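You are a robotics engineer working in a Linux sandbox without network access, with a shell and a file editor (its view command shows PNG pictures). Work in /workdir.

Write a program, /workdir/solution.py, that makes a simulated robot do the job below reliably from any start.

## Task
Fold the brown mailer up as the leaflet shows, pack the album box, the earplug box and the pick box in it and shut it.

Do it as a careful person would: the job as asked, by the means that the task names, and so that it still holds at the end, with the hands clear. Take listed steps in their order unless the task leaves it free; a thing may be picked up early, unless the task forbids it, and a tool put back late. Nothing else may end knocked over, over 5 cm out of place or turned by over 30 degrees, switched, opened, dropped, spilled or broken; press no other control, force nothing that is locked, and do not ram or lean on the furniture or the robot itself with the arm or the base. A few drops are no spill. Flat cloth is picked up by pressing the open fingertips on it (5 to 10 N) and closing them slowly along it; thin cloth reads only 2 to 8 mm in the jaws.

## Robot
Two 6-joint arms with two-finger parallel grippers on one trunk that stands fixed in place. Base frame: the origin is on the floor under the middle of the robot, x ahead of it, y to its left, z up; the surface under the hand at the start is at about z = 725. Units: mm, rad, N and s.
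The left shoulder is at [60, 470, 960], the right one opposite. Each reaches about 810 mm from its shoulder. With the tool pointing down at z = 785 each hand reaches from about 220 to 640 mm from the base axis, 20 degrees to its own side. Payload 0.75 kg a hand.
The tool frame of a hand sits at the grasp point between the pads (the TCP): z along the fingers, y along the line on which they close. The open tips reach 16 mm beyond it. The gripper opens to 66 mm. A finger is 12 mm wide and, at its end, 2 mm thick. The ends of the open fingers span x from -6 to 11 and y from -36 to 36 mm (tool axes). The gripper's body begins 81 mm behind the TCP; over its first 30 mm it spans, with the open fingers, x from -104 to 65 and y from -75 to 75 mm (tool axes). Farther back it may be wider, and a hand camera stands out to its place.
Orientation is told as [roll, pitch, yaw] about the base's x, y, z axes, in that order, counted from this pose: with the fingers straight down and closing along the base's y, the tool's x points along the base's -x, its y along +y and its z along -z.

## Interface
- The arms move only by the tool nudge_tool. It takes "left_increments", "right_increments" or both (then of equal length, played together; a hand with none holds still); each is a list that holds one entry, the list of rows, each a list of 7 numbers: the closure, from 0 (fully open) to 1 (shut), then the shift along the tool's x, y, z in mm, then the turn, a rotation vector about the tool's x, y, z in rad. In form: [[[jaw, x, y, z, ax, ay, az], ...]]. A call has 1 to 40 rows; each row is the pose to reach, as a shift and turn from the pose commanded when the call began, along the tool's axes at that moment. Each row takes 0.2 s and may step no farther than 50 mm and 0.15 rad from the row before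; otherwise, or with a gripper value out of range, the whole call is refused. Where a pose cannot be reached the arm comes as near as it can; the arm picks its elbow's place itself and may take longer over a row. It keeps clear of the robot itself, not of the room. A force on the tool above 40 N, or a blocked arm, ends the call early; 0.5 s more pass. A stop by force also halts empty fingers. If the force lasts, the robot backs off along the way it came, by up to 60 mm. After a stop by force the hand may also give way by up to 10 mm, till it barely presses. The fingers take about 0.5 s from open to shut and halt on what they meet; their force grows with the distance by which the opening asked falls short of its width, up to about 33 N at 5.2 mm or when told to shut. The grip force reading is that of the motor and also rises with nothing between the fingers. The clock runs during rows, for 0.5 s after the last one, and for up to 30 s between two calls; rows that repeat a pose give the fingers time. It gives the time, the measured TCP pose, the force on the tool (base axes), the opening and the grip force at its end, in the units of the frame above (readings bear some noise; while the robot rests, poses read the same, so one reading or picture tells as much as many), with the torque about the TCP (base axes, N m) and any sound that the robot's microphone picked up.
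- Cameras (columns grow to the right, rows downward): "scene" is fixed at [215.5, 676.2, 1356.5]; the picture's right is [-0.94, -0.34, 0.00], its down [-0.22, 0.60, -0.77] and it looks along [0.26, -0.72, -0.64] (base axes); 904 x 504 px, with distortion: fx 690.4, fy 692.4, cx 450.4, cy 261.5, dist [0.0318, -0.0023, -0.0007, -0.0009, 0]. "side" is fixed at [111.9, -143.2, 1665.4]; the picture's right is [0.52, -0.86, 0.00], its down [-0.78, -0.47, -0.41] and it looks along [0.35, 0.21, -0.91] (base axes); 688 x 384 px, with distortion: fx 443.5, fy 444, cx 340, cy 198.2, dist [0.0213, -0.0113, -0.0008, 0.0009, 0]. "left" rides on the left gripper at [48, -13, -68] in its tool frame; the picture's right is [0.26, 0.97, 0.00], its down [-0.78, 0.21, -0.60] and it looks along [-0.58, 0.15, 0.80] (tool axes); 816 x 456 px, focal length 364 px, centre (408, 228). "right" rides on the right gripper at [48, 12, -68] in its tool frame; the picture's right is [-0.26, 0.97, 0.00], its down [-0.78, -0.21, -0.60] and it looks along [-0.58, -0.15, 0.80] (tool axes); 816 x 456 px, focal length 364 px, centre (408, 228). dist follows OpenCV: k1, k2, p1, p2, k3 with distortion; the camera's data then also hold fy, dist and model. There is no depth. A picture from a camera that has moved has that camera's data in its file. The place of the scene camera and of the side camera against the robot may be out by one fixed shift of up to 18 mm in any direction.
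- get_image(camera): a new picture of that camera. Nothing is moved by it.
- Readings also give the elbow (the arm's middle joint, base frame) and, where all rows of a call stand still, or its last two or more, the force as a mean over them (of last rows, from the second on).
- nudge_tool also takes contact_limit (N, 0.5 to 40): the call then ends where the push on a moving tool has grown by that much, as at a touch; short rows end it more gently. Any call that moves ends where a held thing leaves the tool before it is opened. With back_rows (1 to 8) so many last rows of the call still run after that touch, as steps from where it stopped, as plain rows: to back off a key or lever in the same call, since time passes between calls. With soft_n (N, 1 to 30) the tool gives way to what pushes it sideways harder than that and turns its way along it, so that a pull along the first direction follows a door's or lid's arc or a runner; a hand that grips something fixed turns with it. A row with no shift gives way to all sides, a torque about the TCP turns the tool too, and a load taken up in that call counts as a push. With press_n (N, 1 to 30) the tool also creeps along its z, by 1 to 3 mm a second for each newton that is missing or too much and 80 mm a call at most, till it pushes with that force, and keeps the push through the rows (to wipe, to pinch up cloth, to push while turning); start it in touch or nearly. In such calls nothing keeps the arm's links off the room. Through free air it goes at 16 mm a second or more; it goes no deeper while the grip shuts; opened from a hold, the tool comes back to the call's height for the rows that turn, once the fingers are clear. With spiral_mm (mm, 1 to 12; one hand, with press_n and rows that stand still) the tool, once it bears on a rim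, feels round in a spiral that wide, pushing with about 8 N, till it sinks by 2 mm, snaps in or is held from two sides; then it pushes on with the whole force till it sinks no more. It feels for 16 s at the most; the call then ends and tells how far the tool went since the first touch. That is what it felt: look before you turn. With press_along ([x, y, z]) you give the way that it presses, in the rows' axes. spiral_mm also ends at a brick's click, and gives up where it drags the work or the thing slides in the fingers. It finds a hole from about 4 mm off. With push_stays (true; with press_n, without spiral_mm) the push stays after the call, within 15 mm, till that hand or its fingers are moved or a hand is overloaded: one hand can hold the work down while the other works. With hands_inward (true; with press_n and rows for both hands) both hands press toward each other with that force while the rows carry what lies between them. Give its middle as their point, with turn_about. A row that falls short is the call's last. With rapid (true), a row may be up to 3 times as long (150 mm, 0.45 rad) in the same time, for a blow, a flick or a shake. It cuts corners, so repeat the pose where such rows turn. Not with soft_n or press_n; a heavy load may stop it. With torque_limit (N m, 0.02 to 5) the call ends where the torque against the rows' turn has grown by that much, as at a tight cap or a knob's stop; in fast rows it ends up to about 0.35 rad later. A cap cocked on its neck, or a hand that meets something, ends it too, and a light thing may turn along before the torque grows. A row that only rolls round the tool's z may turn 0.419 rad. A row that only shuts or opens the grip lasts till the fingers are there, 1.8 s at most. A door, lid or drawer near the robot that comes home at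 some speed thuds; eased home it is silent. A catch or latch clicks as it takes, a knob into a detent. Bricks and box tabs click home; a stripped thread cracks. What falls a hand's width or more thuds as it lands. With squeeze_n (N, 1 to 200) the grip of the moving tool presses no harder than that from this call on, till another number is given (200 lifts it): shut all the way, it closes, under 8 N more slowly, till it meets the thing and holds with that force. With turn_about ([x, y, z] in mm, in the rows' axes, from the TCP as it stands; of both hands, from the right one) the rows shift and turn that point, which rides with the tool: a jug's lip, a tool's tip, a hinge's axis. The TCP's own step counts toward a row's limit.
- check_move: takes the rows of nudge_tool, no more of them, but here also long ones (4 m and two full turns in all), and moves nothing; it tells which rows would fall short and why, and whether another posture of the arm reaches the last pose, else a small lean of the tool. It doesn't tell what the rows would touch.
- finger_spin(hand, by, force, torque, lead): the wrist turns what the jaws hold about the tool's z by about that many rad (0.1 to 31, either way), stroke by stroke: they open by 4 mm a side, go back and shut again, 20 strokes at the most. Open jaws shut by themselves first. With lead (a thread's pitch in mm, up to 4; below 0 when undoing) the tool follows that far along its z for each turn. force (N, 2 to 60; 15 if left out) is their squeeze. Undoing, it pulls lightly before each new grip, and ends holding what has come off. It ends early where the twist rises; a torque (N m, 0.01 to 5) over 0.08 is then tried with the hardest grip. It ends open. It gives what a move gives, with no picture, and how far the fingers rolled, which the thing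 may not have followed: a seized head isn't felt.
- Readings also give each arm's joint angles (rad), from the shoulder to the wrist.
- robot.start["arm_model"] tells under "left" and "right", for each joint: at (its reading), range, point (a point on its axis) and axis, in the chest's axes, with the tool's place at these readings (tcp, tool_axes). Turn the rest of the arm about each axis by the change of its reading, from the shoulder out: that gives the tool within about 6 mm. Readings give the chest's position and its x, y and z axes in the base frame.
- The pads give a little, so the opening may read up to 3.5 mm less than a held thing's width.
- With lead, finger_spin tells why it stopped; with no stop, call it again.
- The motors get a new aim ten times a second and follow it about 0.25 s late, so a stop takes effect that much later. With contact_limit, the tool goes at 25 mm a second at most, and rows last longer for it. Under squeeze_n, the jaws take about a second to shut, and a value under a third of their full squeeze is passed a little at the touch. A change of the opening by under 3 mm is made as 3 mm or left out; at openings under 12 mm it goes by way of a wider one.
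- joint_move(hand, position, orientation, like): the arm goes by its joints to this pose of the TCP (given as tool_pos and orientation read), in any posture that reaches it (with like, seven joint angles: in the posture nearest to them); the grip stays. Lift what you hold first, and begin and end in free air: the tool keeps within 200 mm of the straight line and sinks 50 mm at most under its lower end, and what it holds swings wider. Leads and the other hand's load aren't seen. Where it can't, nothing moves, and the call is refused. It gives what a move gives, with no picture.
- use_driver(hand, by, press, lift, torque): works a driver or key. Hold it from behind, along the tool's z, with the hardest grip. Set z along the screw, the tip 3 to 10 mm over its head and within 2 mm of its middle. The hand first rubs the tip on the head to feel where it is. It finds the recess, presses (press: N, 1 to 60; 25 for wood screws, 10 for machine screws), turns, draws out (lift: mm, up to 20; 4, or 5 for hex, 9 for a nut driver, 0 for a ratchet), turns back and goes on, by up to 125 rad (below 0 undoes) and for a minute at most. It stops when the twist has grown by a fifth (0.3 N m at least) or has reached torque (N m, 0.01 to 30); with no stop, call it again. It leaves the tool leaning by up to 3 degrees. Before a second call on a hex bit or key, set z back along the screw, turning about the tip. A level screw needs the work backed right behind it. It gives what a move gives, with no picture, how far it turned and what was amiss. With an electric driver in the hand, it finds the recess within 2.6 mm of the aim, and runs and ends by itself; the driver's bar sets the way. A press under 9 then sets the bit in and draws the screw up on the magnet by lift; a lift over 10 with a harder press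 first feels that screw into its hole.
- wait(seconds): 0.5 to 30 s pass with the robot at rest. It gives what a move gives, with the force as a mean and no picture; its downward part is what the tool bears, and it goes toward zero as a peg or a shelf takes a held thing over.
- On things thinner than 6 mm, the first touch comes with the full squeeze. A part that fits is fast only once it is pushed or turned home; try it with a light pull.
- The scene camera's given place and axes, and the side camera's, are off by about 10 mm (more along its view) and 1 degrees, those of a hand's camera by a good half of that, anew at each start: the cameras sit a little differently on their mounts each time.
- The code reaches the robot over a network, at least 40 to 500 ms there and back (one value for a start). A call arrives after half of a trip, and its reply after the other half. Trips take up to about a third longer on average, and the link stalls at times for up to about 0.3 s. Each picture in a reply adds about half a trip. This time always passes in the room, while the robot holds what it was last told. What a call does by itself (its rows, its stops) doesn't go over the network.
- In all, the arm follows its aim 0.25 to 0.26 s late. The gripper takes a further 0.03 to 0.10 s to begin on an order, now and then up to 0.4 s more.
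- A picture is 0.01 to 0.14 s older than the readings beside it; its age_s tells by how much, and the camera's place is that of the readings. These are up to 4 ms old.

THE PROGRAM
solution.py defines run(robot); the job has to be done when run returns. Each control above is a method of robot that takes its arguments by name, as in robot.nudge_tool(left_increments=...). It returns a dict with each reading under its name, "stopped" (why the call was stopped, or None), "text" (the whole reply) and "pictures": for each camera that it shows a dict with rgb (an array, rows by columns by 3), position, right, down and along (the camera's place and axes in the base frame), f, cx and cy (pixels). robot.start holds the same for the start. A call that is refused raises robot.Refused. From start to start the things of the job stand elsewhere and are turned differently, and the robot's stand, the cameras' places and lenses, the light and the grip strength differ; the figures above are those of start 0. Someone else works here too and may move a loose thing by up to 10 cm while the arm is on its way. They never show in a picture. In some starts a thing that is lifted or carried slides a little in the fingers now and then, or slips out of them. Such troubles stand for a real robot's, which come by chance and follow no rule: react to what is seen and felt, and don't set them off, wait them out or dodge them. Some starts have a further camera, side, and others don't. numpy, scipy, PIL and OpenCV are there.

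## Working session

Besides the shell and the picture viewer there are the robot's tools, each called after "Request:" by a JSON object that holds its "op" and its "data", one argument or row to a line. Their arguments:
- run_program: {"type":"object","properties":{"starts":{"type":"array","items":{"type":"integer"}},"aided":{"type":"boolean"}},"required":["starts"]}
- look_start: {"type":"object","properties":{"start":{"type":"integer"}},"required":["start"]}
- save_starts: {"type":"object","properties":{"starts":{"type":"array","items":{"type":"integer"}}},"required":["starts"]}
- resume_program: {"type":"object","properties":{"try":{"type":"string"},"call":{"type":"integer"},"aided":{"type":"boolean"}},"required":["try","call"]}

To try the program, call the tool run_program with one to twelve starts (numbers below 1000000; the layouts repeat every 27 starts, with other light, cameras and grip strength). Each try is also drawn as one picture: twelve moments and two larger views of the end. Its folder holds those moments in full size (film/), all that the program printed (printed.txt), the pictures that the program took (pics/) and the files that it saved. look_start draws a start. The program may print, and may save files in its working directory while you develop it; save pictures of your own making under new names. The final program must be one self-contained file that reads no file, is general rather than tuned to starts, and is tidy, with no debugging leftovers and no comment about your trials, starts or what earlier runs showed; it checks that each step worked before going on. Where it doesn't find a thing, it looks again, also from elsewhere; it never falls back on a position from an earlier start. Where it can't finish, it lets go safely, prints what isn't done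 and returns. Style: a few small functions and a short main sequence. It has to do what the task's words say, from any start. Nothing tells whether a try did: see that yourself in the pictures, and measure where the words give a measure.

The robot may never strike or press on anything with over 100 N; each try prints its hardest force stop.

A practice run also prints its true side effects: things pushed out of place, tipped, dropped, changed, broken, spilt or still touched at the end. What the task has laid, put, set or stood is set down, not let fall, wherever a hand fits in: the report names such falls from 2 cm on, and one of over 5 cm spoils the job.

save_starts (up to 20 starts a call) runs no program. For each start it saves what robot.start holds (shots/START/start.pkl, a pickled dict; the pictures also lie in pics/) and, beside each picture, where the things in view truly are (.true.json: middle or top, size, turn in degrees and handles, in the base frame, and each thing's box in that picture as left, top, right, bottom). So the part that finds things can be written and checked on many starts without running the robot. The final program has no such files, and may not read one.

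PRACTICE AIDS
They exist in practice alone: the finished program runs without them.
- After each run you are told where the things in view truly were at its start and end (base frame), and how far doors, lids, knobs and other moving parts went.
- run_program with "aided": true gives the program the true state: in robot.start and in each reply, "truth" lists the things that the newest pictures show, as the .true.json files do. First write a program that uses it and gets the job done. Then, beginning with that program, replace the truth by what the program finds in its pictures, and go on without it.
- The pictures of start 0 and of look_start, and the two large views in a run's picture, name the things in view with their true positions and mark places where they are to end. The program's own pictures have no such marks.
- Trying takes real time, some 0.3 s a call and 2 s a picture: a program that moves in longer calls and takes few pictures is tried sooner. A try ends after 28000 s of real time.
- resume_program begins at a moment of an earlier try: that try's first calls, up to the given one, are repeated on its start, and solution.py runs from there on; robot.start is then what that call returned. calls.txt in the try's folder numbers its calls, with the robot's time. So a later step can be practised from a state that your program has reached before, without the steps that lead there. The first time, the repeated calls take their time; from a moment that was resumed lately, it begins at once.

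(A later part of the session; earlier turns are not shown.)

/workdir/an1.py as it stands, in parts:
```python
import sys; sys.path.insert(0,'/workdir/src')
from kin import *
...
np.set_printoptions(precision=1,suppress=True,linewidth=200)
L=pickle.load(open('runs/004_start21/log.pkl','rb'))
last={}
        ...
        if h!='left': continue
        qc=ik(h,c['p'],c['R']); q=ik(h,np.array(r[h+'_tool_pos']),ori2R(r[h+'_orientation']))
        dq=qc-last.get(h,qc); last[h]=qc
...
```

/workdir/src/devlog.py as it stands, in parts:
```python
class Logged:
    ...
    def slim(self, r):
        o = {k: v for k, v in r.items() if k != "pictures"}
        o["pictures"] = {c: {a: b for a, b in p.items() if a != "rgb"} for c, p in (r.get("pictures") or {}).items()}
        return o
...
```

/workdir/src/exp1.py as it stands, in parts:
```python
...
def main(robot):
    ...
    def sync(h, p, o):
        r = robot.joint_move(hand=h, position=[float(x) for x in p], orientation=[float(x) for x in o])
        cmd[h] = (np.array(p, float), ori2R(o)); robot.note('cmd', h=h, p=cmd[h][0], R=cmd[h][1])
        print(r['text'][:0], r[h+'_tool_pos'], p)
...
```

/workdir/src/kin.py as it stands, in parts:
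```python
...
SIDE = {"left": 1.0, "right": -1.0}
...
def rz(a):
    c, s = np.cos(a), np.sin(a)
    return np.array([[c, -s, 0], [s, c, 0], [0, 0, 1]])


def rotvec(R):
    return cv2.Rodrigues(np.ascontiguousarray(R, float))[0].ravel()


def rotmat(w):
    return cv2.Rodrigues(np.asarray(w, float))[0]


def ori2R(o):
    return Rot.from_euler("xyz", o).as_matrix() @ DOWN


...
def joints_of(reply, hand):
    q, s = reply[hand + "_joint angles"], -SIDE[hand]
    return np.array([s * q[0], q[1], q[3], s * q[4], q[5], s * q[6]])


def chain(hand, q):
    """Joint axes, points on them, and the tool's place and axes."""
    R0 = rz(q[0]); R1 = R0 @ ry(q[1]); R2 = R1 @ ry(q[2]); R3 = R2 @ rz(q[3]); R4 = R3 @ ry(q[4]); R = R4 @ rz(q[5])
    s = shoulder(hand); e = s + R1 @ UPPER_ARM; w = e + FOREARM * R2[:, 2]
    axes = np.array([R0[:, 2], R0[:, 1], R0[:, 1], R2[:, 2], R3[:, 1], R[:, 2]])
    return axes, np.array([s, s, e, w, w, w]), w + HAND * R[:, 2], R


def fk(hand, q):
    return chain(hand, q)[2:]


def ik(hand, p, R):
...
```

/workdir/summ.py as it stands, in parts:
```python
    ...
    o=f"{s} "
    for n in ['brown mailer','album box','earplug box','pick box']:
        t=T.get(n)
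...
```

```bash
cd /workdir; cat > dev.py <<'E'
import sys; sys.path.insert(0,'/workdir/src')
from kin import *
import pickle, glob, json, os
np.set_printoptions(precision=2,suppress=True,linewidth=200)
def load(run):
    d=glob.glob(f'/workdir/runs/{run}*')[0]
    L=pickle.load(open(d+'/log.pkl','rb'))
    files=sorted(f for f in glob.glob(d+'/pics/*.png'))
    by={}
    for f in files: by.setdefault(f[:-4].split('_')[-1],[]).append(f)
    cnt={c:0 for c in by}; last={}
    for n,k,r in L:
        if 'left_tool_pos' in r: last=r
        for c,p in r.get('pictures',{}).items():
            if c in by and cnt[c]<len(by[c]):
                p['file']=by[c][cnt[c]]; cnt[c]+=1; p['reading']=last; p['truth']=r.get('truth'); p['name']=c
    return L
def pics(L,names=None):
    out=[]
    for i,(n,k,r) in enumerate(L):
        for c,p in r.get('pictures',{}).items():
            if 'file' in p and (names is None or c in names):
                p['rgb']=cv2.imread(p['file'])[:,:,::-1].copy(); p['call']=i; out.append(p)
    return out
def truth(r):
    return {t['name'].replace('brown mailer ','').replace('brown ',''):t for t in (r.get('truth') or [])}
def proj(p,X,R=None,c=None):
    R=np.array([p['right'],p['down'],p['along']]) if R is None else R
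    c=p['position'] if c is None else c
    Y=(np.asarray(X,float)-c)@R.T
    x,y=Y[...,0]/Y[...,2],Y[...,1]/Y[...,2]
    if 'dist' in p:
        k1,k2,p1,p2,k3=p['dist']; r2=x*x+y*y; g=1+r2*(k1+r2*(k2+r2*k3))
        x,y=x*g+2*p1*x*y+p2*(r2+2*x*x),y*g+p1*(r2+2*y*y)+2*p2*x*y
    return np.stack([p['f']*x+p['cx'],p.get('fy',p['f'])*y+p['cy']],-1)
E
python3 - <<'E'
from dev import *
L=load('004'); P=pics(L)
p=[p for p in P if p['name']=='scene'][0]
T=truth(L[0][2]); print({k:v.get('pivot') for k,v in T.items()})
a=np.radians(-1.3); s=3.0
U,V=np.meshgrid(np.arange(-150,320,1/s),np.arange(260,-20,-1/s))
X=np.stack([347+np.cos(a)*U-np.sin(a)*V,9+np.sin(a)*U+np.cos(a)*V,U*0+728],-1)
uv=proj(p,X).astype(np.float32)
im=cv2.remap(p['rgb'][:,:,::-1],uv[...,0],uv[...,1],cv2.INTER_CUBIC)
for u in range(-150,320,50): cv2.line(im,(int((u+150)*s),0),(int((u+150)*s),15),(0,0,255),1); cv2.putText(im,str(u),(int((u+150)*s),28),0,0.5,(0,0,255))
for v in range(0,260,50): cv2.line(im,(0,int((260-v)*s)),(15,int((260-v)*s)),(0,0,255),1); cv2.putText(im,str(v),(18,int((260-v)*s)),0,0.5,(0,0,255))
cv2.imwrite('pics/a.png',im)
for p in P:
    if p['name'] in SIDE:
        h=p['name'];r=p['reading'];R=ori2R(r[h+'_orientation']);C=np.array([p['right'],p['down'],p['along']])
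        print(h,R.T@(p['position']-r[h+'_tool_pos']),np.round(C@R,3).tolist(),p['f'],p['cx'],p['cy'],'dist' in p) if p['call']<8 or 130<p['call']<140 else 0
for s in range(27):
    d=pickle.load(open(f'/workdir/shots/{s}/start.pkl','rb'))
    if s<8:
      for h in SIDE:
        p=d['pictures'][h];R=ori2R(d[h+'_orientation']);C=np.array([p['right'],p['down'],p['along']])
        print(s,h,R.T@(p['position']-d[h+'_tool_pos']),np.round(C@R,3).tolist(),p['f'],p['cx'],p['cy'],'dist' in p,p['rgb'].shape)
E
```

```text
{'mailer': None, 'album box': None, 'inside': None, 'earplug box': None, 'pick box': None, 'right outer wall': [346.0, -74.0, 726.0], 'right wall top': [344.0, -145.0, 726.0], 'right front ear': [260.0, -69.0, 726.0], 'right back ear': [431.0, -73.0, 726.0], 'right inner wall': [344.0, -152.0, 726.0], 'front wall': [298.0, 10.0, 726.0], 'back wall': [396.0, 8.0, 726.0], 'right lid wing': [512.0, -67.0, 726.0], 'left inner wall': [351.0, 170.0, 726.0], 'lid': [467.0, 6.0, 726.0], 'left wall top': [351.0, 163.0, 726.0]}
right [ 46.83  13.79 -66.99] [[-0.257, 0.966, 0.002], [-0.776, -0.205, -0.597], [-0.577, -0.155, 0.802]] 363.6 408.0 228.0 False
left [ 48.33 -12.65 -67.52] [[0.256, 0.967, 0.001], [-0.776, 0.206, -0.596], [-0.576, 0.152, 0.803]] 363.6 408.0 228.0 False
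left [ 48.21 -12.89 -67.51] [[0.255, 0.967, 0.0], [-0.777, 0.205, -0.595], [-0.576, 0.151, 0.804]] 363.6 408.0 228.0 False
left [ 48.51 -12.74 -67.93] [[0.255, 0.967, 0.001], [-0.776, 0.205, -0.596], [-0.576, 0.151, 0.803]] 363.6 408.0 228.0 False
right [ 47.16  13.77 -66.76] [[-0.258, 0.966, 0.001], [-0.775, -0.206, -0.597], [-0.577, -0.155, 0.802]] 363.6 408.0 228.0 False
right [ 47.16  13.64 -66.98] [[-0.257, 0.966, 0.0], [-0.776, -0.206, -0.596], [-0.576, -0.154, 0.803]] 363.6 408.0 228.0 False
0 left [ 47.92 -12.02 -67.69] [[0.258, 0.966, 0.001], [-0.775, 0.208, -0.597], [-0.577, 0.154, 0.802]] 363.6 408.0 228.0 False (456, 816, 3)
0 right [ 46.45  12.74 -67.07] [[-0.254, 0.967, 0.001], [-0.775, -0.203, -0.598], [-0.578, -0.152, 0.802]] 363.6 408.0 228.0 False (456, 816, 3)
1 left [ 48.25 -12.66 -67.85] [[0.257, 0.966, 0.0], [-0.776, 0.206, -0.597], [-0.577, 0.153, 0.803]] 363.6 408.0 228.0 False (456, 816, 3)
1 right [ 46.87  13.36 -67.73] [[-0.255, 0.967, -0.001], [-0.777, -0.205, -0.596], [-0.576, -0.151, 0.803]] 363.6 408.0 228.0 False (456, 816, 3)
2 left [ 47.8  -13.38 -67.97] [[0.254, 0.967, 0.0], [-0.775, 0.204, -0.598], [-0.578, 0.152, 0.801]] 363.6 408.0 228.0 False (456, 816, 3)
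2 right [ 48.84  13.79 -66.92] [[-0.257, 0.966, -0.001], [-0.775, -0.207, -0.597], [-0.577, -0.153, 0.802]] 363.6 408.0 228.0 False (456, 816, 3)
3 left [ 47.17 -11.89 -67.75] [[0.255, 0.967, 0.0], [-0.778, 0.205, -0.594], [-0.575, 0.151, 0.804]] 363.6 408.0 228.0 False (456, 816, 3)
3 right [ 47.09  11.18 -67.06] [[-0.257, 0.966, 0.001], [-0.777, -0.206, -0.595], [-0.575, -0.154, 0.804]] 363.6 408.0 228.0 False (456, 816, 3)
4 left [ 47.37 -13.54 -67.85] [[0.256, 0.967, -0.001], [-0.776, 0.205, -0.597], [-0.577, 0.153, 0.802]] 363.6 408.0 228.0 False (456, 816, 3)
4 right [ 48.77  12.97 -67.08] [[-0.255, 0.967, 0.0], [-0.776, -0.205, -0.597], [-0.577, -0.152, 0.803]] 363.6 408.0 228.0 False (456, 816, 3)
5 left [ 47.99 -13.31 -67.89] [[0.256, 0.967, -0.002], [-0.776, 0.205, -0.596], [-0.576, 0.154, 0.803]] 363.6 408.0 228.0 False (456, 816, 3)
5 right [ 48.03  13.57 -66.85] [[-0.256, 0.967, -0.002], [-0.777, -0.207, -0.594], [-0.575, -0.151, 0.804]] 363.6 408.0 228.0 False (456, 816, 3)
6 left [ 47.95 -11.89 -67.71] [[0.257, 0.967, 0.0], [-0.776, 0.206, -0.596], [-0.576, 0.153, 0.803]] 363.6 408.0 228.0 False (456, 816, 3)
6 right [ 46.28  12.94 -66.99] [[-0.256, 0.967, 0.001], [-0.776, -0.204, -0.597], [-0.577, -0.154, 0.802]] 363.6 408.0 228.0 False (456, 816, 3)
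7 left [ 47.54 -11.57 -67.95] [[0.258, 0.966, -0.0], [-0.776, 0.207, -0.596], [-0.576, 0.154, 0.803]] 363.6 408.0 228.0 False (456, 816, 3)
7 right [ 46.51  12.21 -67.12] [[-0.255, 0.967, -0.0], [-0.776, -0.205, -0.597], [-0.577, -0.152, 0.803]] 363.6 408.0 228.0 False (456, 816, 3)
```

View /workdir/pics/a.png

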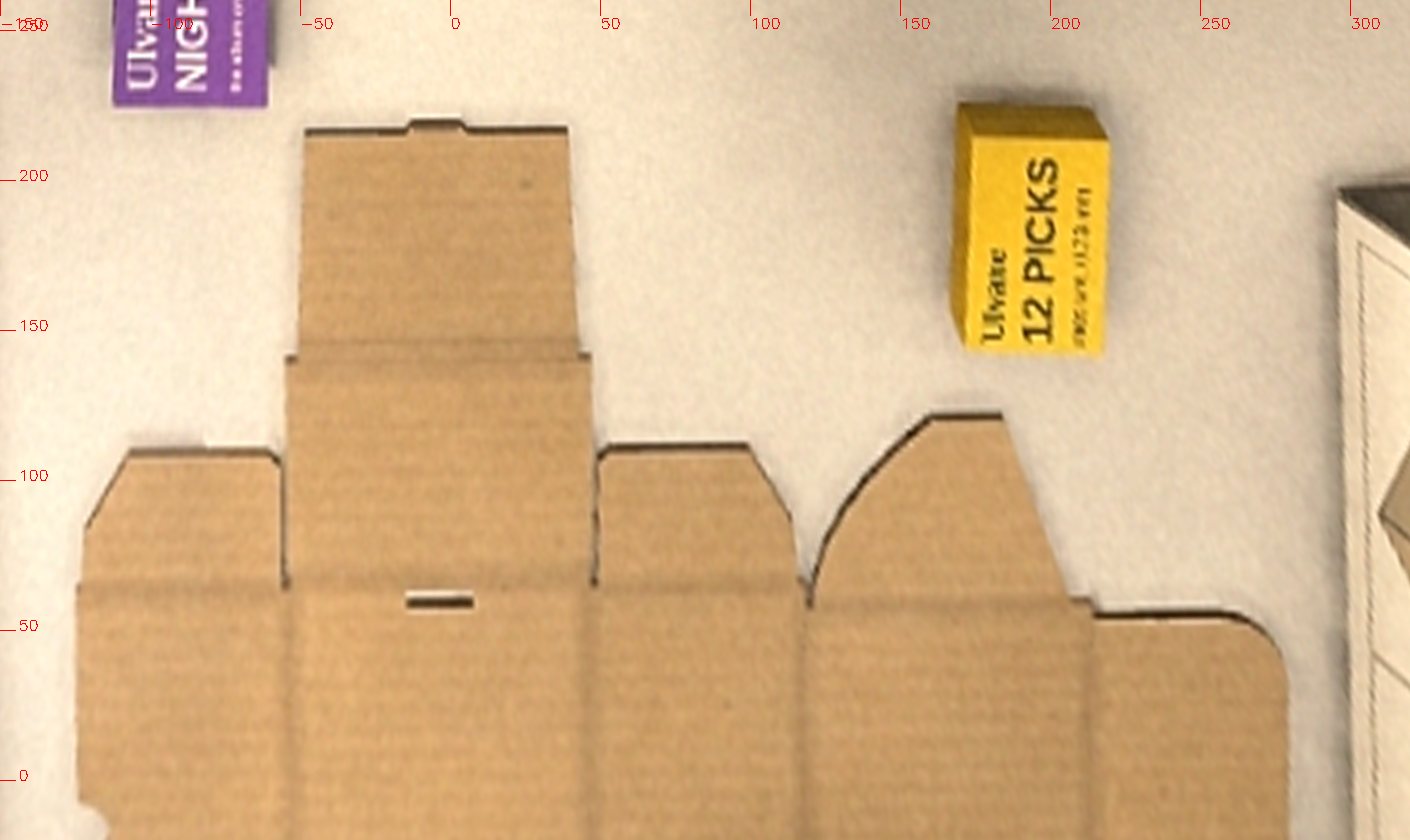

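```bash
cd /workdir; cat > fit0.py <<'E'
from dev import *
from scipy.optimize import least_squares
from scipy.ndimage import map_coordinates, gaussian_filter
HALF=np.array([(-120,11),(-120,80),(-117.5,80),(-117,97),(-103,123),(-55,123),(-52,120),(-52,83),(-50.5,83),(-50.5,154.4),(-46,154.4),(-44,229),(-10,229),(-8,232),(8,232),(10,229),(44,229),(46,154.4),(50.5,154.4),(50.5,83),(52,83),(52,120),(55,123),(103,123),(117,97),(118,80),(120,80),(122,72),(128,93),(142,114),(163,134),(188,134),(209,74),(214.4,74),(214.4,67),(260,67),(275,61),(281,45),(281,0)],float)
def samples(half,step=5):
    poly=np.vstack([half,half[::-1]*[1,-1]])
    P=[];N=[];I=[]
    for i in range(len(poly)-1):
        a,b=poly[i],poly[i+1];L=np.linalg.norm(b-a)
        if L<8: continue
        n=np.array([-(b-a)[1],(b-a)[0]])/L
        for t in np.linspace(3/L,1-3/L,int(L/step)+1): P.append(a+t*(b-a));N.append(n);I.append((i,t))
    return np.array(P),np.array(N),I
def edges(p,X,N,R,c,rad):
    X=np.c_[X,np.where(((c[:2]-X)*N).sum(1)>0,0.,3.)];N3=np.c_[N,0*N[:,0]];T3=np.c_[N[:,1],-N[:,0],0*N[:,0]]
    a=proj(p,X,R,c);t=proj(p,X+T3,R,c)-a;t/=np.linalg.norm(t,axis=1)[:,None];n=np.c_[-t[:,1],t[:,0]]
    n*=np.sign(((proj(p,X+N3,R,c)-a)*n).sum(1))[:,None]
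    s=np.arange(-rad-7,rad+7.01,0.5);G=a[:,None]+s[None,:,None]*n[:,None]
    H,W=p['rgb'].shape[:2]
    im=p.setdefault('sm',cv2.GaussianBlur(p['rgb'].astype(np.float32),(0,0),0.8))
    V=cv2.remap(im,G[...,0].astype(np.float32),G[...,1].astype(np.float32),cv2.INTER_LINEAR)+1
    B=V[...,2];g=(B[:,16:-12]-B[:,12:-16]);ch=np.log(V[...,0]/V[...,2])
    inn,out=V[:,:-28],V[:,24:-4]
    ok=(ch[:,:-28]-ch[:,24:-4]>0.2)&(out[...,2]>90)&(inn[...,0]>70)
    g2=g*ok*np.exp(-0.5*(s[14:-14]/rad)**2);j=g2.argmax(1);i=np.arange(len(X));j=np.clip(j,1,g.shape[1]-2)
    den=g[i,j-1]-2*g[i,j]+g[i,j+1];off=np.clip(0.5*(g[i,j-1]-g[i,j+1])/np.minimum(den,-1e-3),-1,1)
    good=(g2[i,j]>10)&(a[:,0]>3)&(a[:,0]<W-3)&(a[:,1]>3)&(a[:,1]<H-3)&((X-c)@R[2]>20)
    return X,n,a+n*(s[14:-14][j]+off*0.5)[:,None],good
def fitcam(p,R,c,half,rads=(40,30,20,10,5,3,3)):
    X2,N,_=samples(half)
    for rad in rads:
        X,n,m,good=edges(p,X2,N,R,c,rad)
        f=lambda x:np.r_[((proj(p,X[good],R@rotmat(x[:3]/300),c+x[3:])-m[good])*n[good]).sum(1),x*0.02*(rad>5)]
        r=least_squares(f,np.zeros(6),loss='cauchy',f_scale=max(rad/6,0.5));R=R@rotmat(r.x[:3]/300);c=c+r.x[3:]
    return R,c,good.sum(),np.median(abs(r.fun)),(X,m,good)
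if __name__=='__main__':
    L=load('004');P=[p for p in pics(L,SIDE) if p['call']>0]
    M=rz(np.radians(-1.3));o=np.array([347,9,725.])
    half=HALF.copy();S=[]
    for p in P:
        R=np.array([p['right'],p['down'],p['along']])@M;c=M.T@(p['position']-o)
        R2,c2,n,e,dbg=fitcam(p,R,c,half);S.append((R2,c2))
        print(p['call'],p['name'],n,round(e,2),c2-c,np.degrees(rotvec(R2.T@R)))
    pickle.dump(S,open('S.pkl','wb'))
    ims=[]
    for k in [1,3,6,13]:
        p=P[k];R,c=S[k];im=cv2.resize(p['rgb'][:,:,::-1],None,fx=1,fy=1).copy()
        poly=np.vstack([half,half[::-1]*[1,-1]]);uv=proj(p,np.c_[poly,poly[:,0]*0+3],R,c)
        cv2.polylines(im,[(uv*16).astype(np.int32)],True,(0,0,255),1,cv2.LINE_AA,4);ims.append(im)
    cv2.imwrite('pics/a.png',np.vstack([np.hstack(ims[:2]),np.hstack(ims[2:])]))
E
python3 fit0.py
```

```text
4 left 180 0.21 [ -2.1   -8.43 -13.97] [ 1.44 -3.44  0.49]
6 left 193 0.31 [ -2.57  -7.92 -12.77] [ 1.01 -3.35  0.38]
8 left 148 0.33 [ -2.46  -8.61 -13.56] [ 1.8  -3.06 -0.15]
10 left 251 0.39 [-3.48 -3.99 -9.69] [ 0.79 -2.85 -0.07]
12 left 191 0.31 [ -5.72  -8.82 -10.3 ] [ 1.18 -1.71 -0.17]
14 left 33 0.09 [ -8.14  -6.52 -13.21] [ 2.08 -4.29  0.21]
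16 left 137 0.4 [-5.84 -7.91 -6.5 ] [ 2.13 -3.62  0.78]
18 left 183 0.34 [ -4.85 -11.92 -11.67] [ 1.52 -2.07  0.01]
20 left 162 0.25 [ -2.15  -7.15 -13.91] [ 1.58 -3.97  0.51]
22 left 142 0.33 [ -1.84  -5.35 -12.17] [ 0.4  -2.87 -0.19]
136 right 162 0.24 [-4.06  4.37  7.32] [-2.15 -0.99  0.81]
138 right 175 0.25 [-3.4   2.83  8.1 ] [-1.81 -0.86  0.87]
140 right 144 0.35 [-3.72  4.84  9.38] [-2.19 -0.5   0.99]
142 right 249 0.38 [-1.15 -3.53 12.2 ] [-1.95 -0.74  1.23]
144 right 227 0.38 [-2.75 -5.62  9.49] [-1.73 -0.33  1.59]
146 right 37 0.14 [-3.83 -3.01  9.85] [-1.25 -1.5   1.54]
148 right 143 0.43 [-3.07  3.55 14.85] [-2.83 -1.07  0.48]
150 right 190 0.39 [-4.48 -0.66  8.63] [-1.71 -0.25  1.49]
152 right 165 0.3 [-2.02  6.84  8.04] [-2.09 -0.79  0.28]
154 right 147 0.4 [-3.54  1.66  6.97] [-1.69 -0.79  0.94]
```

View /workdir/pics/a.png

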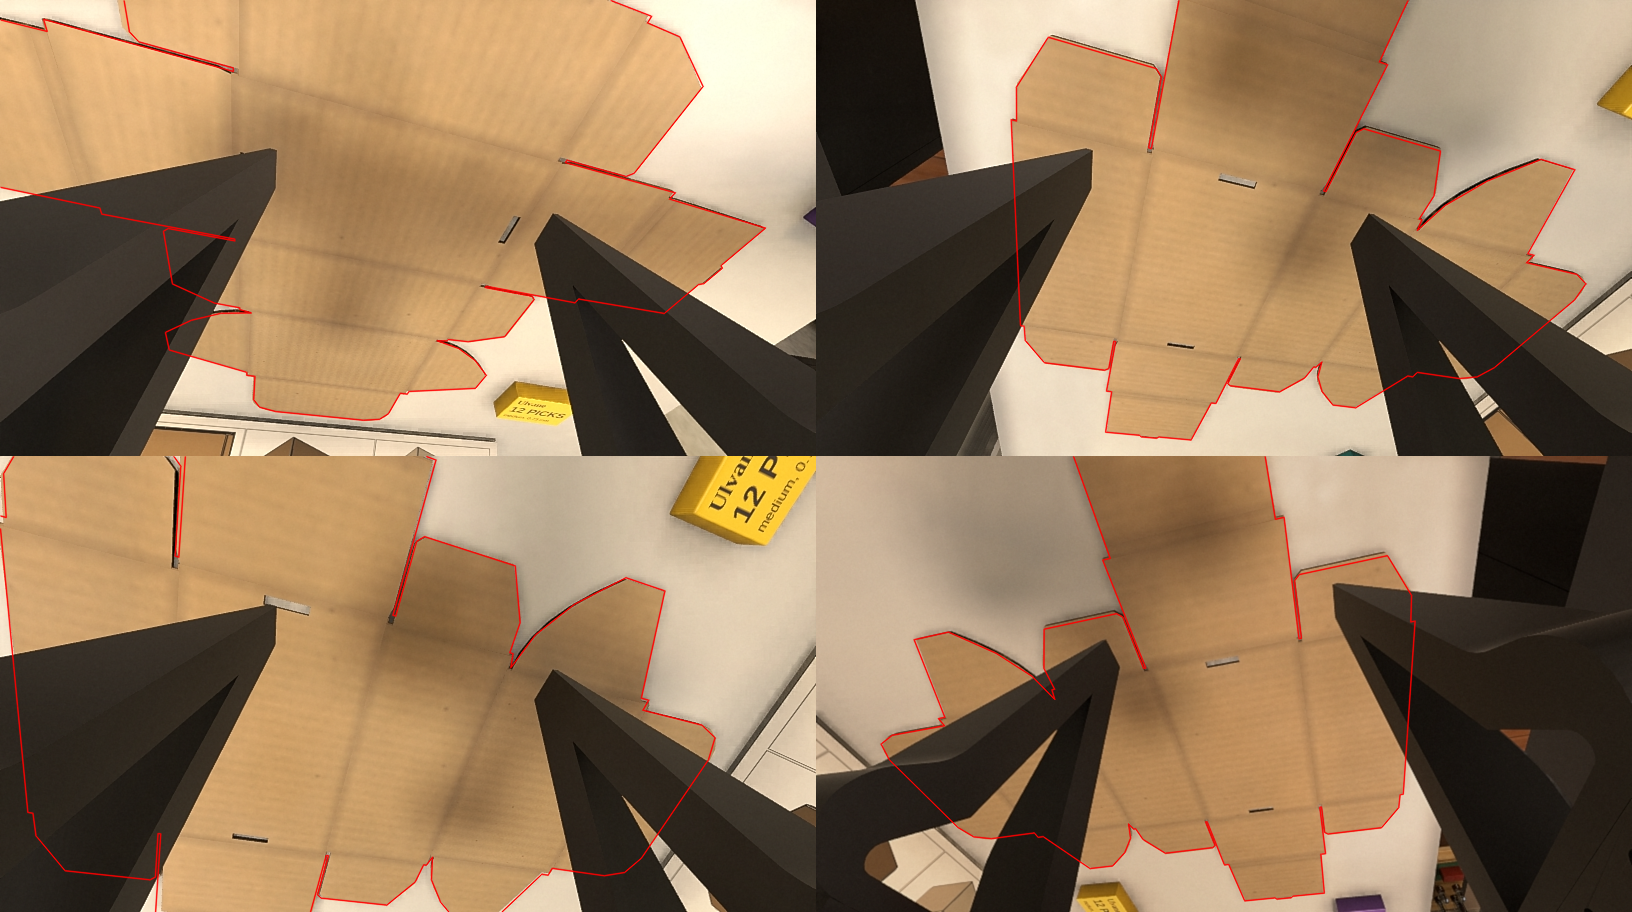

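```bash
cd /workdir; cat > fit1.py <<'E'
from fit0 import *
L=load('004');P=[p for p in pics(L,SIDE) if p['call']>0]
S=pickle.load(open('S.pkl','rb'));half=HALF.copy()
half=np.insert(half,[36,37],[[269,65],[279.5,53]],axis=0)
half=np.insert(half,[28,29,30],[[124,83],[134,104],[152,125]],axis=0)
H0=half.copy()
import fit0
def samples2(half,step=4):
    poly=np.vstack([half,half[::-1]*[1,-1]]);I=[]
    for i in range(len(poly)-1):
        L=np.linalg.norm(poly[i+1]-poly[i])
        if L<7: continue
        for t in np.linspace(2/L,1-2/L,int(L/step)+1): I.append((i,t))
    return np.array([i for i,t in I]),np.array([t for i,t in I])
ii,tt=samples2(half)
def pts(half):
    poly=np.vstack([half,half[::-1]*[1,-1]]);d=poly[ii+1]-poly[ii]
    return poly[ii]+tt[:,None]*d,np.c_[-d[:,1],d[:,0]]/np.linalg.norm(d,axis=1)[:,None]
for it in range(3):
    X2,N=pts(half);M=[edges(p,X2,N,*s,3) for p,s in zip(P,S)]
    def f(x):
        h=H0+x[:H0.size].reshape(-1,2);X2,_=pts(h);out=[x[:H0.size]*0.15]
        for k,(p,(R,c),(X,n,m,g)) in enumerate(zip(P,S,M)):
            y=x[H0.size+6*k:][:6];X=np.c_[X2,X[:,2]]
            out.append(((proj(p,X[g],R@rotmat(y[:3]/300),c+y[3:])-m[g])*n[g]).sum(1));out.append(y*0.01)
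        return np.concatenate(out)
    r=least_squares(f,np.r_[(half-H0).ravel(),np.zeros(6*len(P))],loss='cauchy',f_scale=0.5,max_nfev=15)
    half=H0+r.x[:H0.size].reshape(-1,2)
    S=[(R@rotmat(r.x[H0.size+6*k:][:3]/300),c+r.x[H0.size+6*k+3:][:3]) for k,(R,c) in enumerate(S)]
    print(np.median(abs(r.fun)))
print(np.round(half,1).tolist());pickle.dump((S,half),open('S1.pkl','wb'))
# mosaic
s=3.;U,V=np.meshgrid(np.arange(-130,290,1/s),np.arange(245,-10,-1/s));acc=np.zeros(U.shape+(3,));W=np.zeros(U.shape)
for p,(R,c) in zip(P,S):
  for sg in (1,-1):
    X=np.stack([U,V*sg,U*0+3],-1);uv=proj(p,X,R,c).astype(np.float32);z=(X-c)@R[2]
    im=cv2.remap(p['rgb'][:,:,::-1],uv[...,0],uv[...,1],cv2.INTER_CUBIC).astype(float)
    dark=cv2.dilate(cv2.morphologyEx((p['rgb'].max(2)<95).astype(np.uint8),cv2.MORPH_OPEN,np.ones((9,9))),np.ones((7,7)))
    w=cv2.remap(1.-dark.astype(np.float32),uv[...,0],uv[...,1],cv2.INTER_LINEAR)*(z>10)*(c[2]/np.linalg.norm(X-c,axis=-1)**2*200)**6
    acc+=im*w[...,None];W+=w
im=(acc/(W[...,None]+1e-20)).clip(0,255).astype(np.uint8)
for u in [-49,49,120,214.4]: cv2.line(im,(int((u+130)*s),720),(int((u+130)*s),765),(0,0,255))
for v,u in [(83,-30),(80,-90),(80,90),(72,160),(154.4,0),(161,0)]: cv2.line(im,(int((u+130)*s),int((245-v)*s)),(int((u+140)*s),int((245-v)*s)),(0,0,255))
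cv2.imwrite('pics/a.png',im)
E
time python3 fit1.py
```

```text
0.09119010546917983
0.08260169080895047
0.08218435104000105
[[-119.9, 11.0], [-119.8, 80.0], [-117.8, 80.0], [-116.7, 99.9], [-101.9, 125.2], [-55.0, 125.2], [-52.0, 120.0], [-51.7, 83.0], [-50.3, 83.0], [-50.3, 154.4], [-46.3, 154.4], [-43.2, 230.7], [-10.0, 230.7], [-8.0, 233.5], [8.0, 233.6], [10.0, 230.7], [43.8, 230.7], [46.9, 154.4], [50.9, 154.4], [51.1, 83.0], [52.0, 83.0], [52.0, 120.0], [55.0, 125.2], [102.6, 125.2], [117.2, 100.1], [118.2, 80.0], [119.8, 79.9], [122.7, 71.8], [125.1, 83.1], [128.3, 93.2], [133.8, 103.4], [141.7, 114.0], [151.5, 124.2], [163.6, 134.3], [187.0, 134.3], [208.5, 73.8], [214.8, 74.1], [215.9, 67.6], [258.3, 67.7], [266.6, 66.0], [273.9, 61.3], [278.8, 54.1], [280.5, 45.5], [280.5, -0.0]]
real	1m3.844s
user	0m53.951s
sys	0m1.736s
```

View /workdir/pics/a.png

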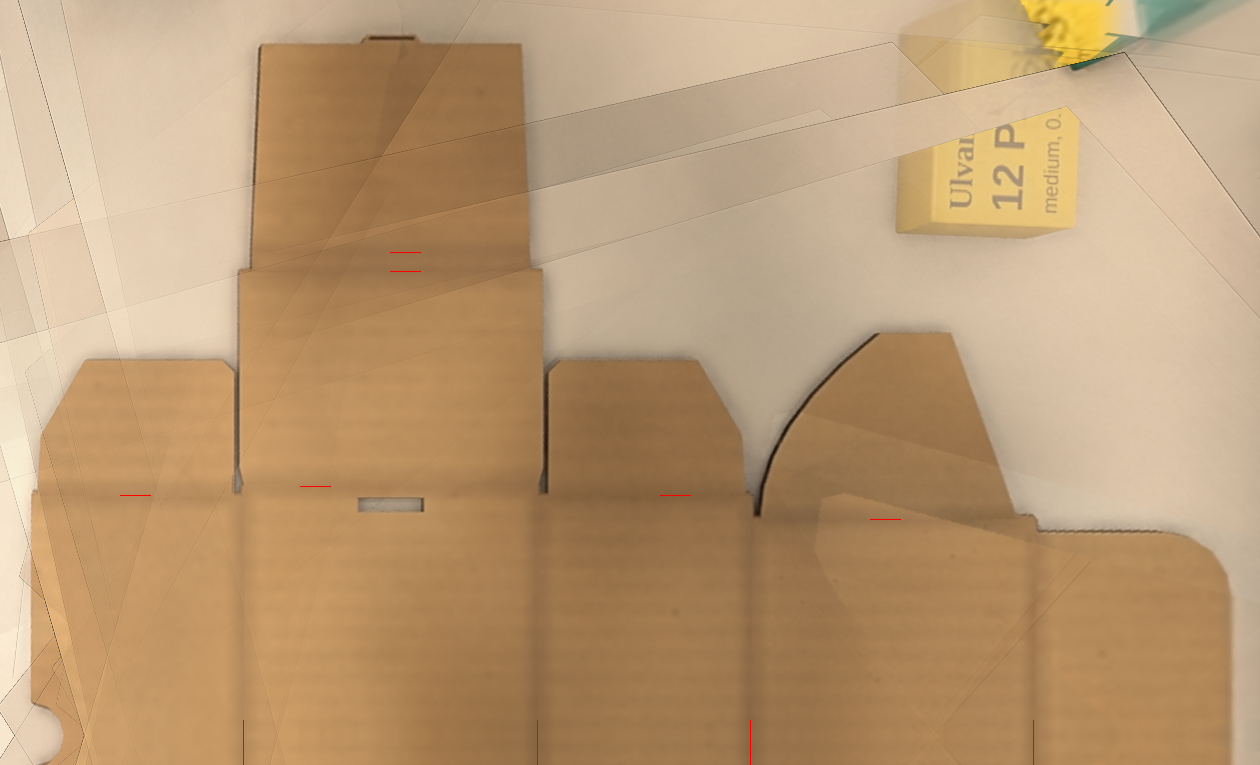

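```bash
cd /workdir; cat > fit2.py <<'E'
from fit0 import *
L=load('004');P=[p for p in pics(L,SIDE) if p['call']>0]
S,half=pickle.load(open('S1.pkl','rb'))
M=rz(np.radians(-1.3));o=np.array([347,9,725.])
def grav(h,q):
    ax,pt,p,R=chain(h,q)
    coms=[(pt[1]+pt[2])/2,(pt[2]+pt[3])/2,pt[3]+R@[-15,0,95]];ms=[0.8,1.2,0.85];first=[2,4,6]
    t=np.zeros(6)
    for c,m,f in zip(coms,ms,first):
        for j in range(f): t[j]+=ax[j]@np.cross((c-pt[j])/1000,[0,0,-9.81*m])
    return t
for h in SIDE:
    D=[]
    for p,(R,c) in zip(P,S):
        if p['name']!=h or p['call'] in (14,146): continue
        r=p['reading'];Rt=ori2R(r[h+'_orientation']);q=joints_of(r,h);pt=np.array(r[h+'_tool_pos'])
        C=np.array([p['right'],p['down'],p['along']])
        D.append((ik(h,pt,Rt),Rt.T@(p['position']-pt),C@Rt,R@M.T,o+M@c*0.996))
    for name,mask in [('mount only',np.r_[np.zeros(6),np.zeros(6),np.ones(6),0,0,0]),('offsets',np.r_[np.ones(6),np.zeros(6),np.ones(6),0,0,0]),('offs+flex',np.r_[np.ones(6),np.ones(6),np.ones(6),0,0,0])]:
        def f(x,prior=True):
            x=x*mask;out=[]
            for q,mc,mR,R,c in D:
                p,Rt=fk(h,q+x[:6]+x[6:12]*grav(h,q))
                cc=p+Rt@(mc+x[12:15]);RR=mR@rotmat(x[15:18])@Rt.T
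                out+=[cc-c,np.degrees(rotvec(RR.T@R))*3]
            if prior: out+=[x[:6]/0.04*0.5,x[6:12]/np.array([.01,.01,.01,.03,.03,.03])*0.5,x[12:15]/4*0.5,x[15:18]/0.008*0.5]
            return np.concatenate(out)
        r=least_squares(f,np.zeros(len(mask)));x=r.x*mask;e=f(r.x,False).reshape(-1,6)/[1,1,1,3,3,3]
        print(h,name,'rms',np.sqrt((e**2).mean(0)),'\n off',np.degrees(x[:6]),'flex',np.degrees(x[6:12]),'mount',x[12:15],np.degrees(x[15:18]))
    print(e); print(np.array([grav(h,d[0]) for d in D]))
E
time python3 fit2.py
```

```text
left mount only rms [2.2  2.72 1.18 1.4  1.49 0.52] 
 off [ 0.  0.  0. -0. -0. -0.] flex [ 0.  0.  0. -0. -0.  0.] mount [ 0.7  -4.72 11.73] [1.31 1.59 0.03]
left offsets rms [0.39 0.27 0.42 0.05 0.05 0.02] 
 off [-1.12  0.1  -0.31  2.88 -0.43 -2.39] flex [ 0.  0.  0. -0.  0. -0.] mount [ 0.43 -2.3  11.  ] [0.33 0.43 0.06]
left offs+flex rms [0.33 0.27 0.19 0.05 0.07 0.02] 
 off [-1.12  0.43  0.2   2.84 -0.45 -2.37] flex [-0.   -0.03 -0.14 -0.22 -0.1  -0.11] mount [ 0.47 -2.21 10.55] [0.35 0.44 0.06]
[[-0.14 -0.43 -0.2   0.02 -0.01 -0.02]
 [-0.48 -0.24 -0.13  0.03  0.01  0.01]
 [ 0.56  0.48 -0.1  -0.01  0.07  0.  ]
 [-0.17 -0.15  0.02  0.04  0.    0.  ]
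 [ 0.3   0.22  0.43 -0.    0.12  0.01]
 [-0.19  0.22  0.23 -0.1  -0.11 -0.04]
 [ 0.44  0.    0.01  0.03  0.08 -0.01]
 [-0.25  0.16 -0.2  -0.02 -0.03 -0.03]
 [-0.03  0.22  0.06 -0.09 -0.04 -0.04]]
[[ 0.    8.46  4.   -0.1   0.04  0.  ]
 [ 0.    9.75  4.   -0.1   0.03  0.  ]
 [ 0.    7.22  3.51 -0.08  0.05  0.  ]
 [ 0.    7.96  3.71  0.06  0.08 -0.  ]
 [ 0.    7.14  3.54  0.23  0.16 -0.  ]
 [ 0.   10.04  3.98 -0.02 -0.06 -0.  ]
 [ 0.    8.02  3.74  0.06  0.27 -0.05]
 [ 0.   10.28  4.   -0.18 -0.1   0.03]
 [ 0.    9.81  4.15 -0.13  0.19 -0.03]]
right mount only rms [0.76 0.62 1.23 0.94 0.83 0.45] 
 off [ 0. -0. -0.  0.  0.  0.] flex [ 0. -0. -0. -0. -0.  0.] mount [ 2.94  0.76 -9.87] [-1.09 -0.33  1.12]
right offsets rms [0.15 0.37 0.24 0.02 0.04 0.02] 
 off [ 0.24  0.34 -0.44 -1.52  1.05 -0.18] flex [ 0.  0. -0. -0. -0. -0.] mount [  2.66   2.34 -10.89] [-0.12 -0.29  0.03]
right offs+flex rms [0.14 0.35 0.19 0.04 0.03 0.02] 
 off [ 0.24  0.49 -0.3  -1.51  1.03 -0.19] flex [ 0.   -0.01 -0.04 -0.06  0.1   0.12] mount [  2.68   2.32 -11.01] [-0.13 -0.29  0.03]
[[ 0.02  0.28  0.18 -0.01  0.01 -0.01]
 [ 0.07  0.34  0.   -0.01 -0.01 -0.03]
 [ 0.08 -0.28 -0.32 -0.03 -0.01  0.02]
 [-0.21  0.26 -0.03 -0.03  0.01 -0.01]
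 [ 0.    0.33  0.33 -0.08 -0.03  0.  ]
 [ 0.19 -0.72 -0.28  0.06  0.04  0.01]
 [ 0.    0.05  0.01 -0.03 -0.03 -0.02]
 [-0.19 -0.07  0.08  0.03  0.02 -0.01]
 [-0.23 -0.32  0.07 -0.01 -0.07  0.  ]]
[[ 0.    8.46  4.01  0.1   0.04 -0.  ]
 [ 0.    9.75  4.    0.11  0.04 -0.  ]
 [ 0.    7.21  3.51  0.08  0.05 -0.  ]
 [ 0.    7.97  3.72 -0.06  0.08  0.  ]
 [ 0.    7.12  3.53 -0.23  0.16  0.  ]
 [ 0.   10.02  3.97  0.02 -0.06  0.  ]
 [ 0.    8.02  3.73 -0.06  0.26  0.05]
 [ 0.   10.31  4.01  0.17 -0.1  -0.03]
 [ 0.    9.81  4.14  0.13  0.19  0.03]]
real	0m12.339s
user	0m9.818s
sys	0m0.255s
```

```bash
cd /workdir; cat > an2.py <<'E'
from dev import *
L=load('004')
def grav(h,q):
    ax,pt,p,R=chain(h,q)
    coms=[(pt[1]+pt[2])/2,(pt[2]+pt[3])/2,pt[3]+R@[-15,0,95]];ms=[0.8,1.2,0.85];first=[2,4,6]
    t=np.zeros(6)
    for c,m,f in zip(coms,ms,first):
        for j in range(f): t[j]+=ax[j]@np.cross((c-pt[j])/1000,[0,0,-9.81*m])
    return t
for h in SIDE:
    last=None;D=[];dp=[]
    for i,(n,k,r) in enumerate(L):
        for tag,c in r.get('notes',[]):
            if c['h']!=h: continue
            qc=ik(h,c['p'],c['R']); q=ik(h,np.array(r[h+'_tool_pos']),ori2R(r[h+'_orientation']));q2=joints_of(r,h)
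            dp.append(np.r_[fk(h,q2)[0]-r[h+'_tool_pos'],(q2-q)*1000])
            if last is not None and np.linalg.norm(c['p']-last[0])>10:
                pe=c['p']+(last[0]-c['p'])*0.15;Re=c['R']@rotmat(0.15*rotvec(c['R'].T@last[1]))
                D.append((q2-qc,qc-ik(h,pe,Re),grav(h,qc)))
            last=(c['p'],c['R'])
    print(np.mean(dp,0),np.std(dp,0))
    E,V,G=map(np.array,zip(*D))
    for j in range(6):
        m=abs(V[:,j])>0.012;s=np.sign(V[m,j]);g=G[m,j]
        for A,name in [(np.c_[s*0+1,-s],'const'),(np.c_[g,-s],'g'),(np.c_[g,-s,-s*abs(g)],'g,load'),(np.c_[g,-s,-s*abs(g),s*0+1],'all')]:
            x=np.linalg.lstsq(A,E[m,j]*1000,rcond=None)[0];print(h,j,m.sum(),name,x,round(np.std(A@x-E[m,j]*1000),2),end=' | ')
        print()
for i,(n,k,r) in enumerate(L):
    if n=='wait': 
        for h in SIDE: print((joints_of(r,h)-joints_of(L[i-1][2],h))*1000)
E
python3 an2.py
```

```text
[-0.04  0.02  0.04  0.14  0.13 -0.36 -0.48  0.73  1.37] [0.29 0.26 0.3  0.7  0.83 1.03 0.92 1.12 1.07]
left 0 20 const [0.88 2.89] 1.16 | left 0 20 g [0.   2.89] 1.16 | left 0 20 g,load [0.   2.89 0.  ] 1.16 | left 0 20 all [0.   2.89 0.   0.88] 1.16 | 
left 1 30 const [18.02 11.77] 3.02 | left 1 30 g [ 2.12 13.11] 2.15 | left 1 30 g,load [2.19 5.4  0.91] 1.91 | left 1 30 all [1.65 3.32 1.12 4.72] 1.84 | 
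left 2 31 const [10.64 10.78] 3.59 | left 2 31 g [ 2.79 10.57] 3.56 | left 2 31 g,load [ 2.79 10.41  0.04] 3.56 | left 2 31 all [ 2.   11.59 -0.25  3.04] 3.55 | 
left 3 23 const [-0.95  4.63] 2.25 | left 3 23 g [10.58  3.91] 2.15 | left 3 23 g,load [ 15.13   4.94 -12.6 ] 2.03 | left 3 23 all [ 12.5    5.2  -13.29  -0.49] 2.01 | 
left 4 30 const [-0.73  4.48] 2.99 | left 4 30 g [7.32 4.08] 2.81 | left 4 30 g,load [ 19.42   5.44 -22.39] 2.7 | left 4 30 all [ 20.18   4.85 -17.22  -0.94] 2.67 | 
left 5 32 const [0.8  6.65] 3.19 | left 5 32 g [13.27  6.8 ] 3.18 | left 5 32 g,load [18.99  6.47 23.33] 3.19 | left 5 32 all [16.16  6.73 -1.41  0.84] 3.17 | 
[-0.06 -0.03  0.05 -0.16 -0.04 -0.11  0.61  0.55 -1.19] [0.27 0.28 0.24 0.65 0.81 1.24 0.88 1.32 1.18]
right 0 17 const [0.16 3.33] 1.38 | right 0 17 g [0.   3.38] 1.38 | right 0 17 g,load [0.   3.38 0.  ] 1.38 | right 0 17 all [0.   3.33 0.   0.16] 1.38 | 
right 1 26 const [19.72 11.72] 3.43 | right 1 26 g [ 2.29 13.26] 2.64 | right 1 26 g,load [2.34 6.84 0.75] 2.49 | right 1 26 all [1.48 2.78 1.16 7.78] 2.32 | 
right 2 31 const [9.1  8.11] 3.93 | right 2 31 g [2.36 7.92] 3.85 | right 2 31 g,load [ 2.39 13.57 -1.46] 3.83 | right 2 31 all [ 3.27 11.01 -0.82 -3.46] 3.83 | 
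right 3 23 const [0.41 4.35] 2.58 | right 3 23 g [11.93  3.5 ] 2.39 | right 3 23 g,load [15.86  4.02 -8.14] 2.36 | right 3 23 all [17.03  4.02 -8.68 -0.18] 2.36 | 
right 4 31 const [0.83 3.19] 4.14 | right 4 31 g [12.5   2.25] 3.96 | right 4 31 g,load [ 25.21   4.39 -27.  ] 3.67 | right 4 31 all [ 25.17   4.4  -27.01   0.01] 3.67 | 
right 5 35 const [-0.77  7.2 ] 3.2 | right 5 35 g [-17.99   7.28] 3.2 | right 5 35 g,load [-4.75  5.96 91.71] 3.05 | right 5 35 all [-0.79  6.03 82.17 -0.47] 3.05 | 
[-1. -2.  4.  1. -2. -2.]
[0. 0. 0. 0. 0. 0.]
[0. 0. 0. 0. 0. 0.]
[ 0.  2. -4.  1.  2. -2.]
```

```bash
cd /workdir; python3 - <<'E'
from dev import *
ims=[]
for s,c in [(21,'scene'),(17,'scene'),(2,'scene'),(12,'side')]:
    d=pickle.load(open(f'shots/{s}/start.pkl','rb'));p=d['pictures'][c];im=p['rgb'][:,:,::-1].copy()
    im=(255*(im/255.)**0.6).astype(np.uint8)
    for x,z,col in [(170,833,(0,0,255)),(150,833,(0,255,0)),(170,800,(255,0,0))]:
        X=np.array([[x,y,z] for y in np.linspace(-600,600,40)]);uv=proj(p,X)
        for a in uv: cv2.circle(im,tuple(int(v) for v in a),1,col,-1)
    ims.append(cv2.resize(im,(904,504)));print(p['position'])
cv2.imwrite('pics/a.png',np.vstack([np.hstack(ims[:2]),np.hstack(ims[2:])]))
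E
```

```text
[ 308.6  719.5 1381.1]
[ 114.1 -676.9 1331.6]
[  353.  -1300.7  1770.7]
[ 208.6  -27.2 1675.8]
```

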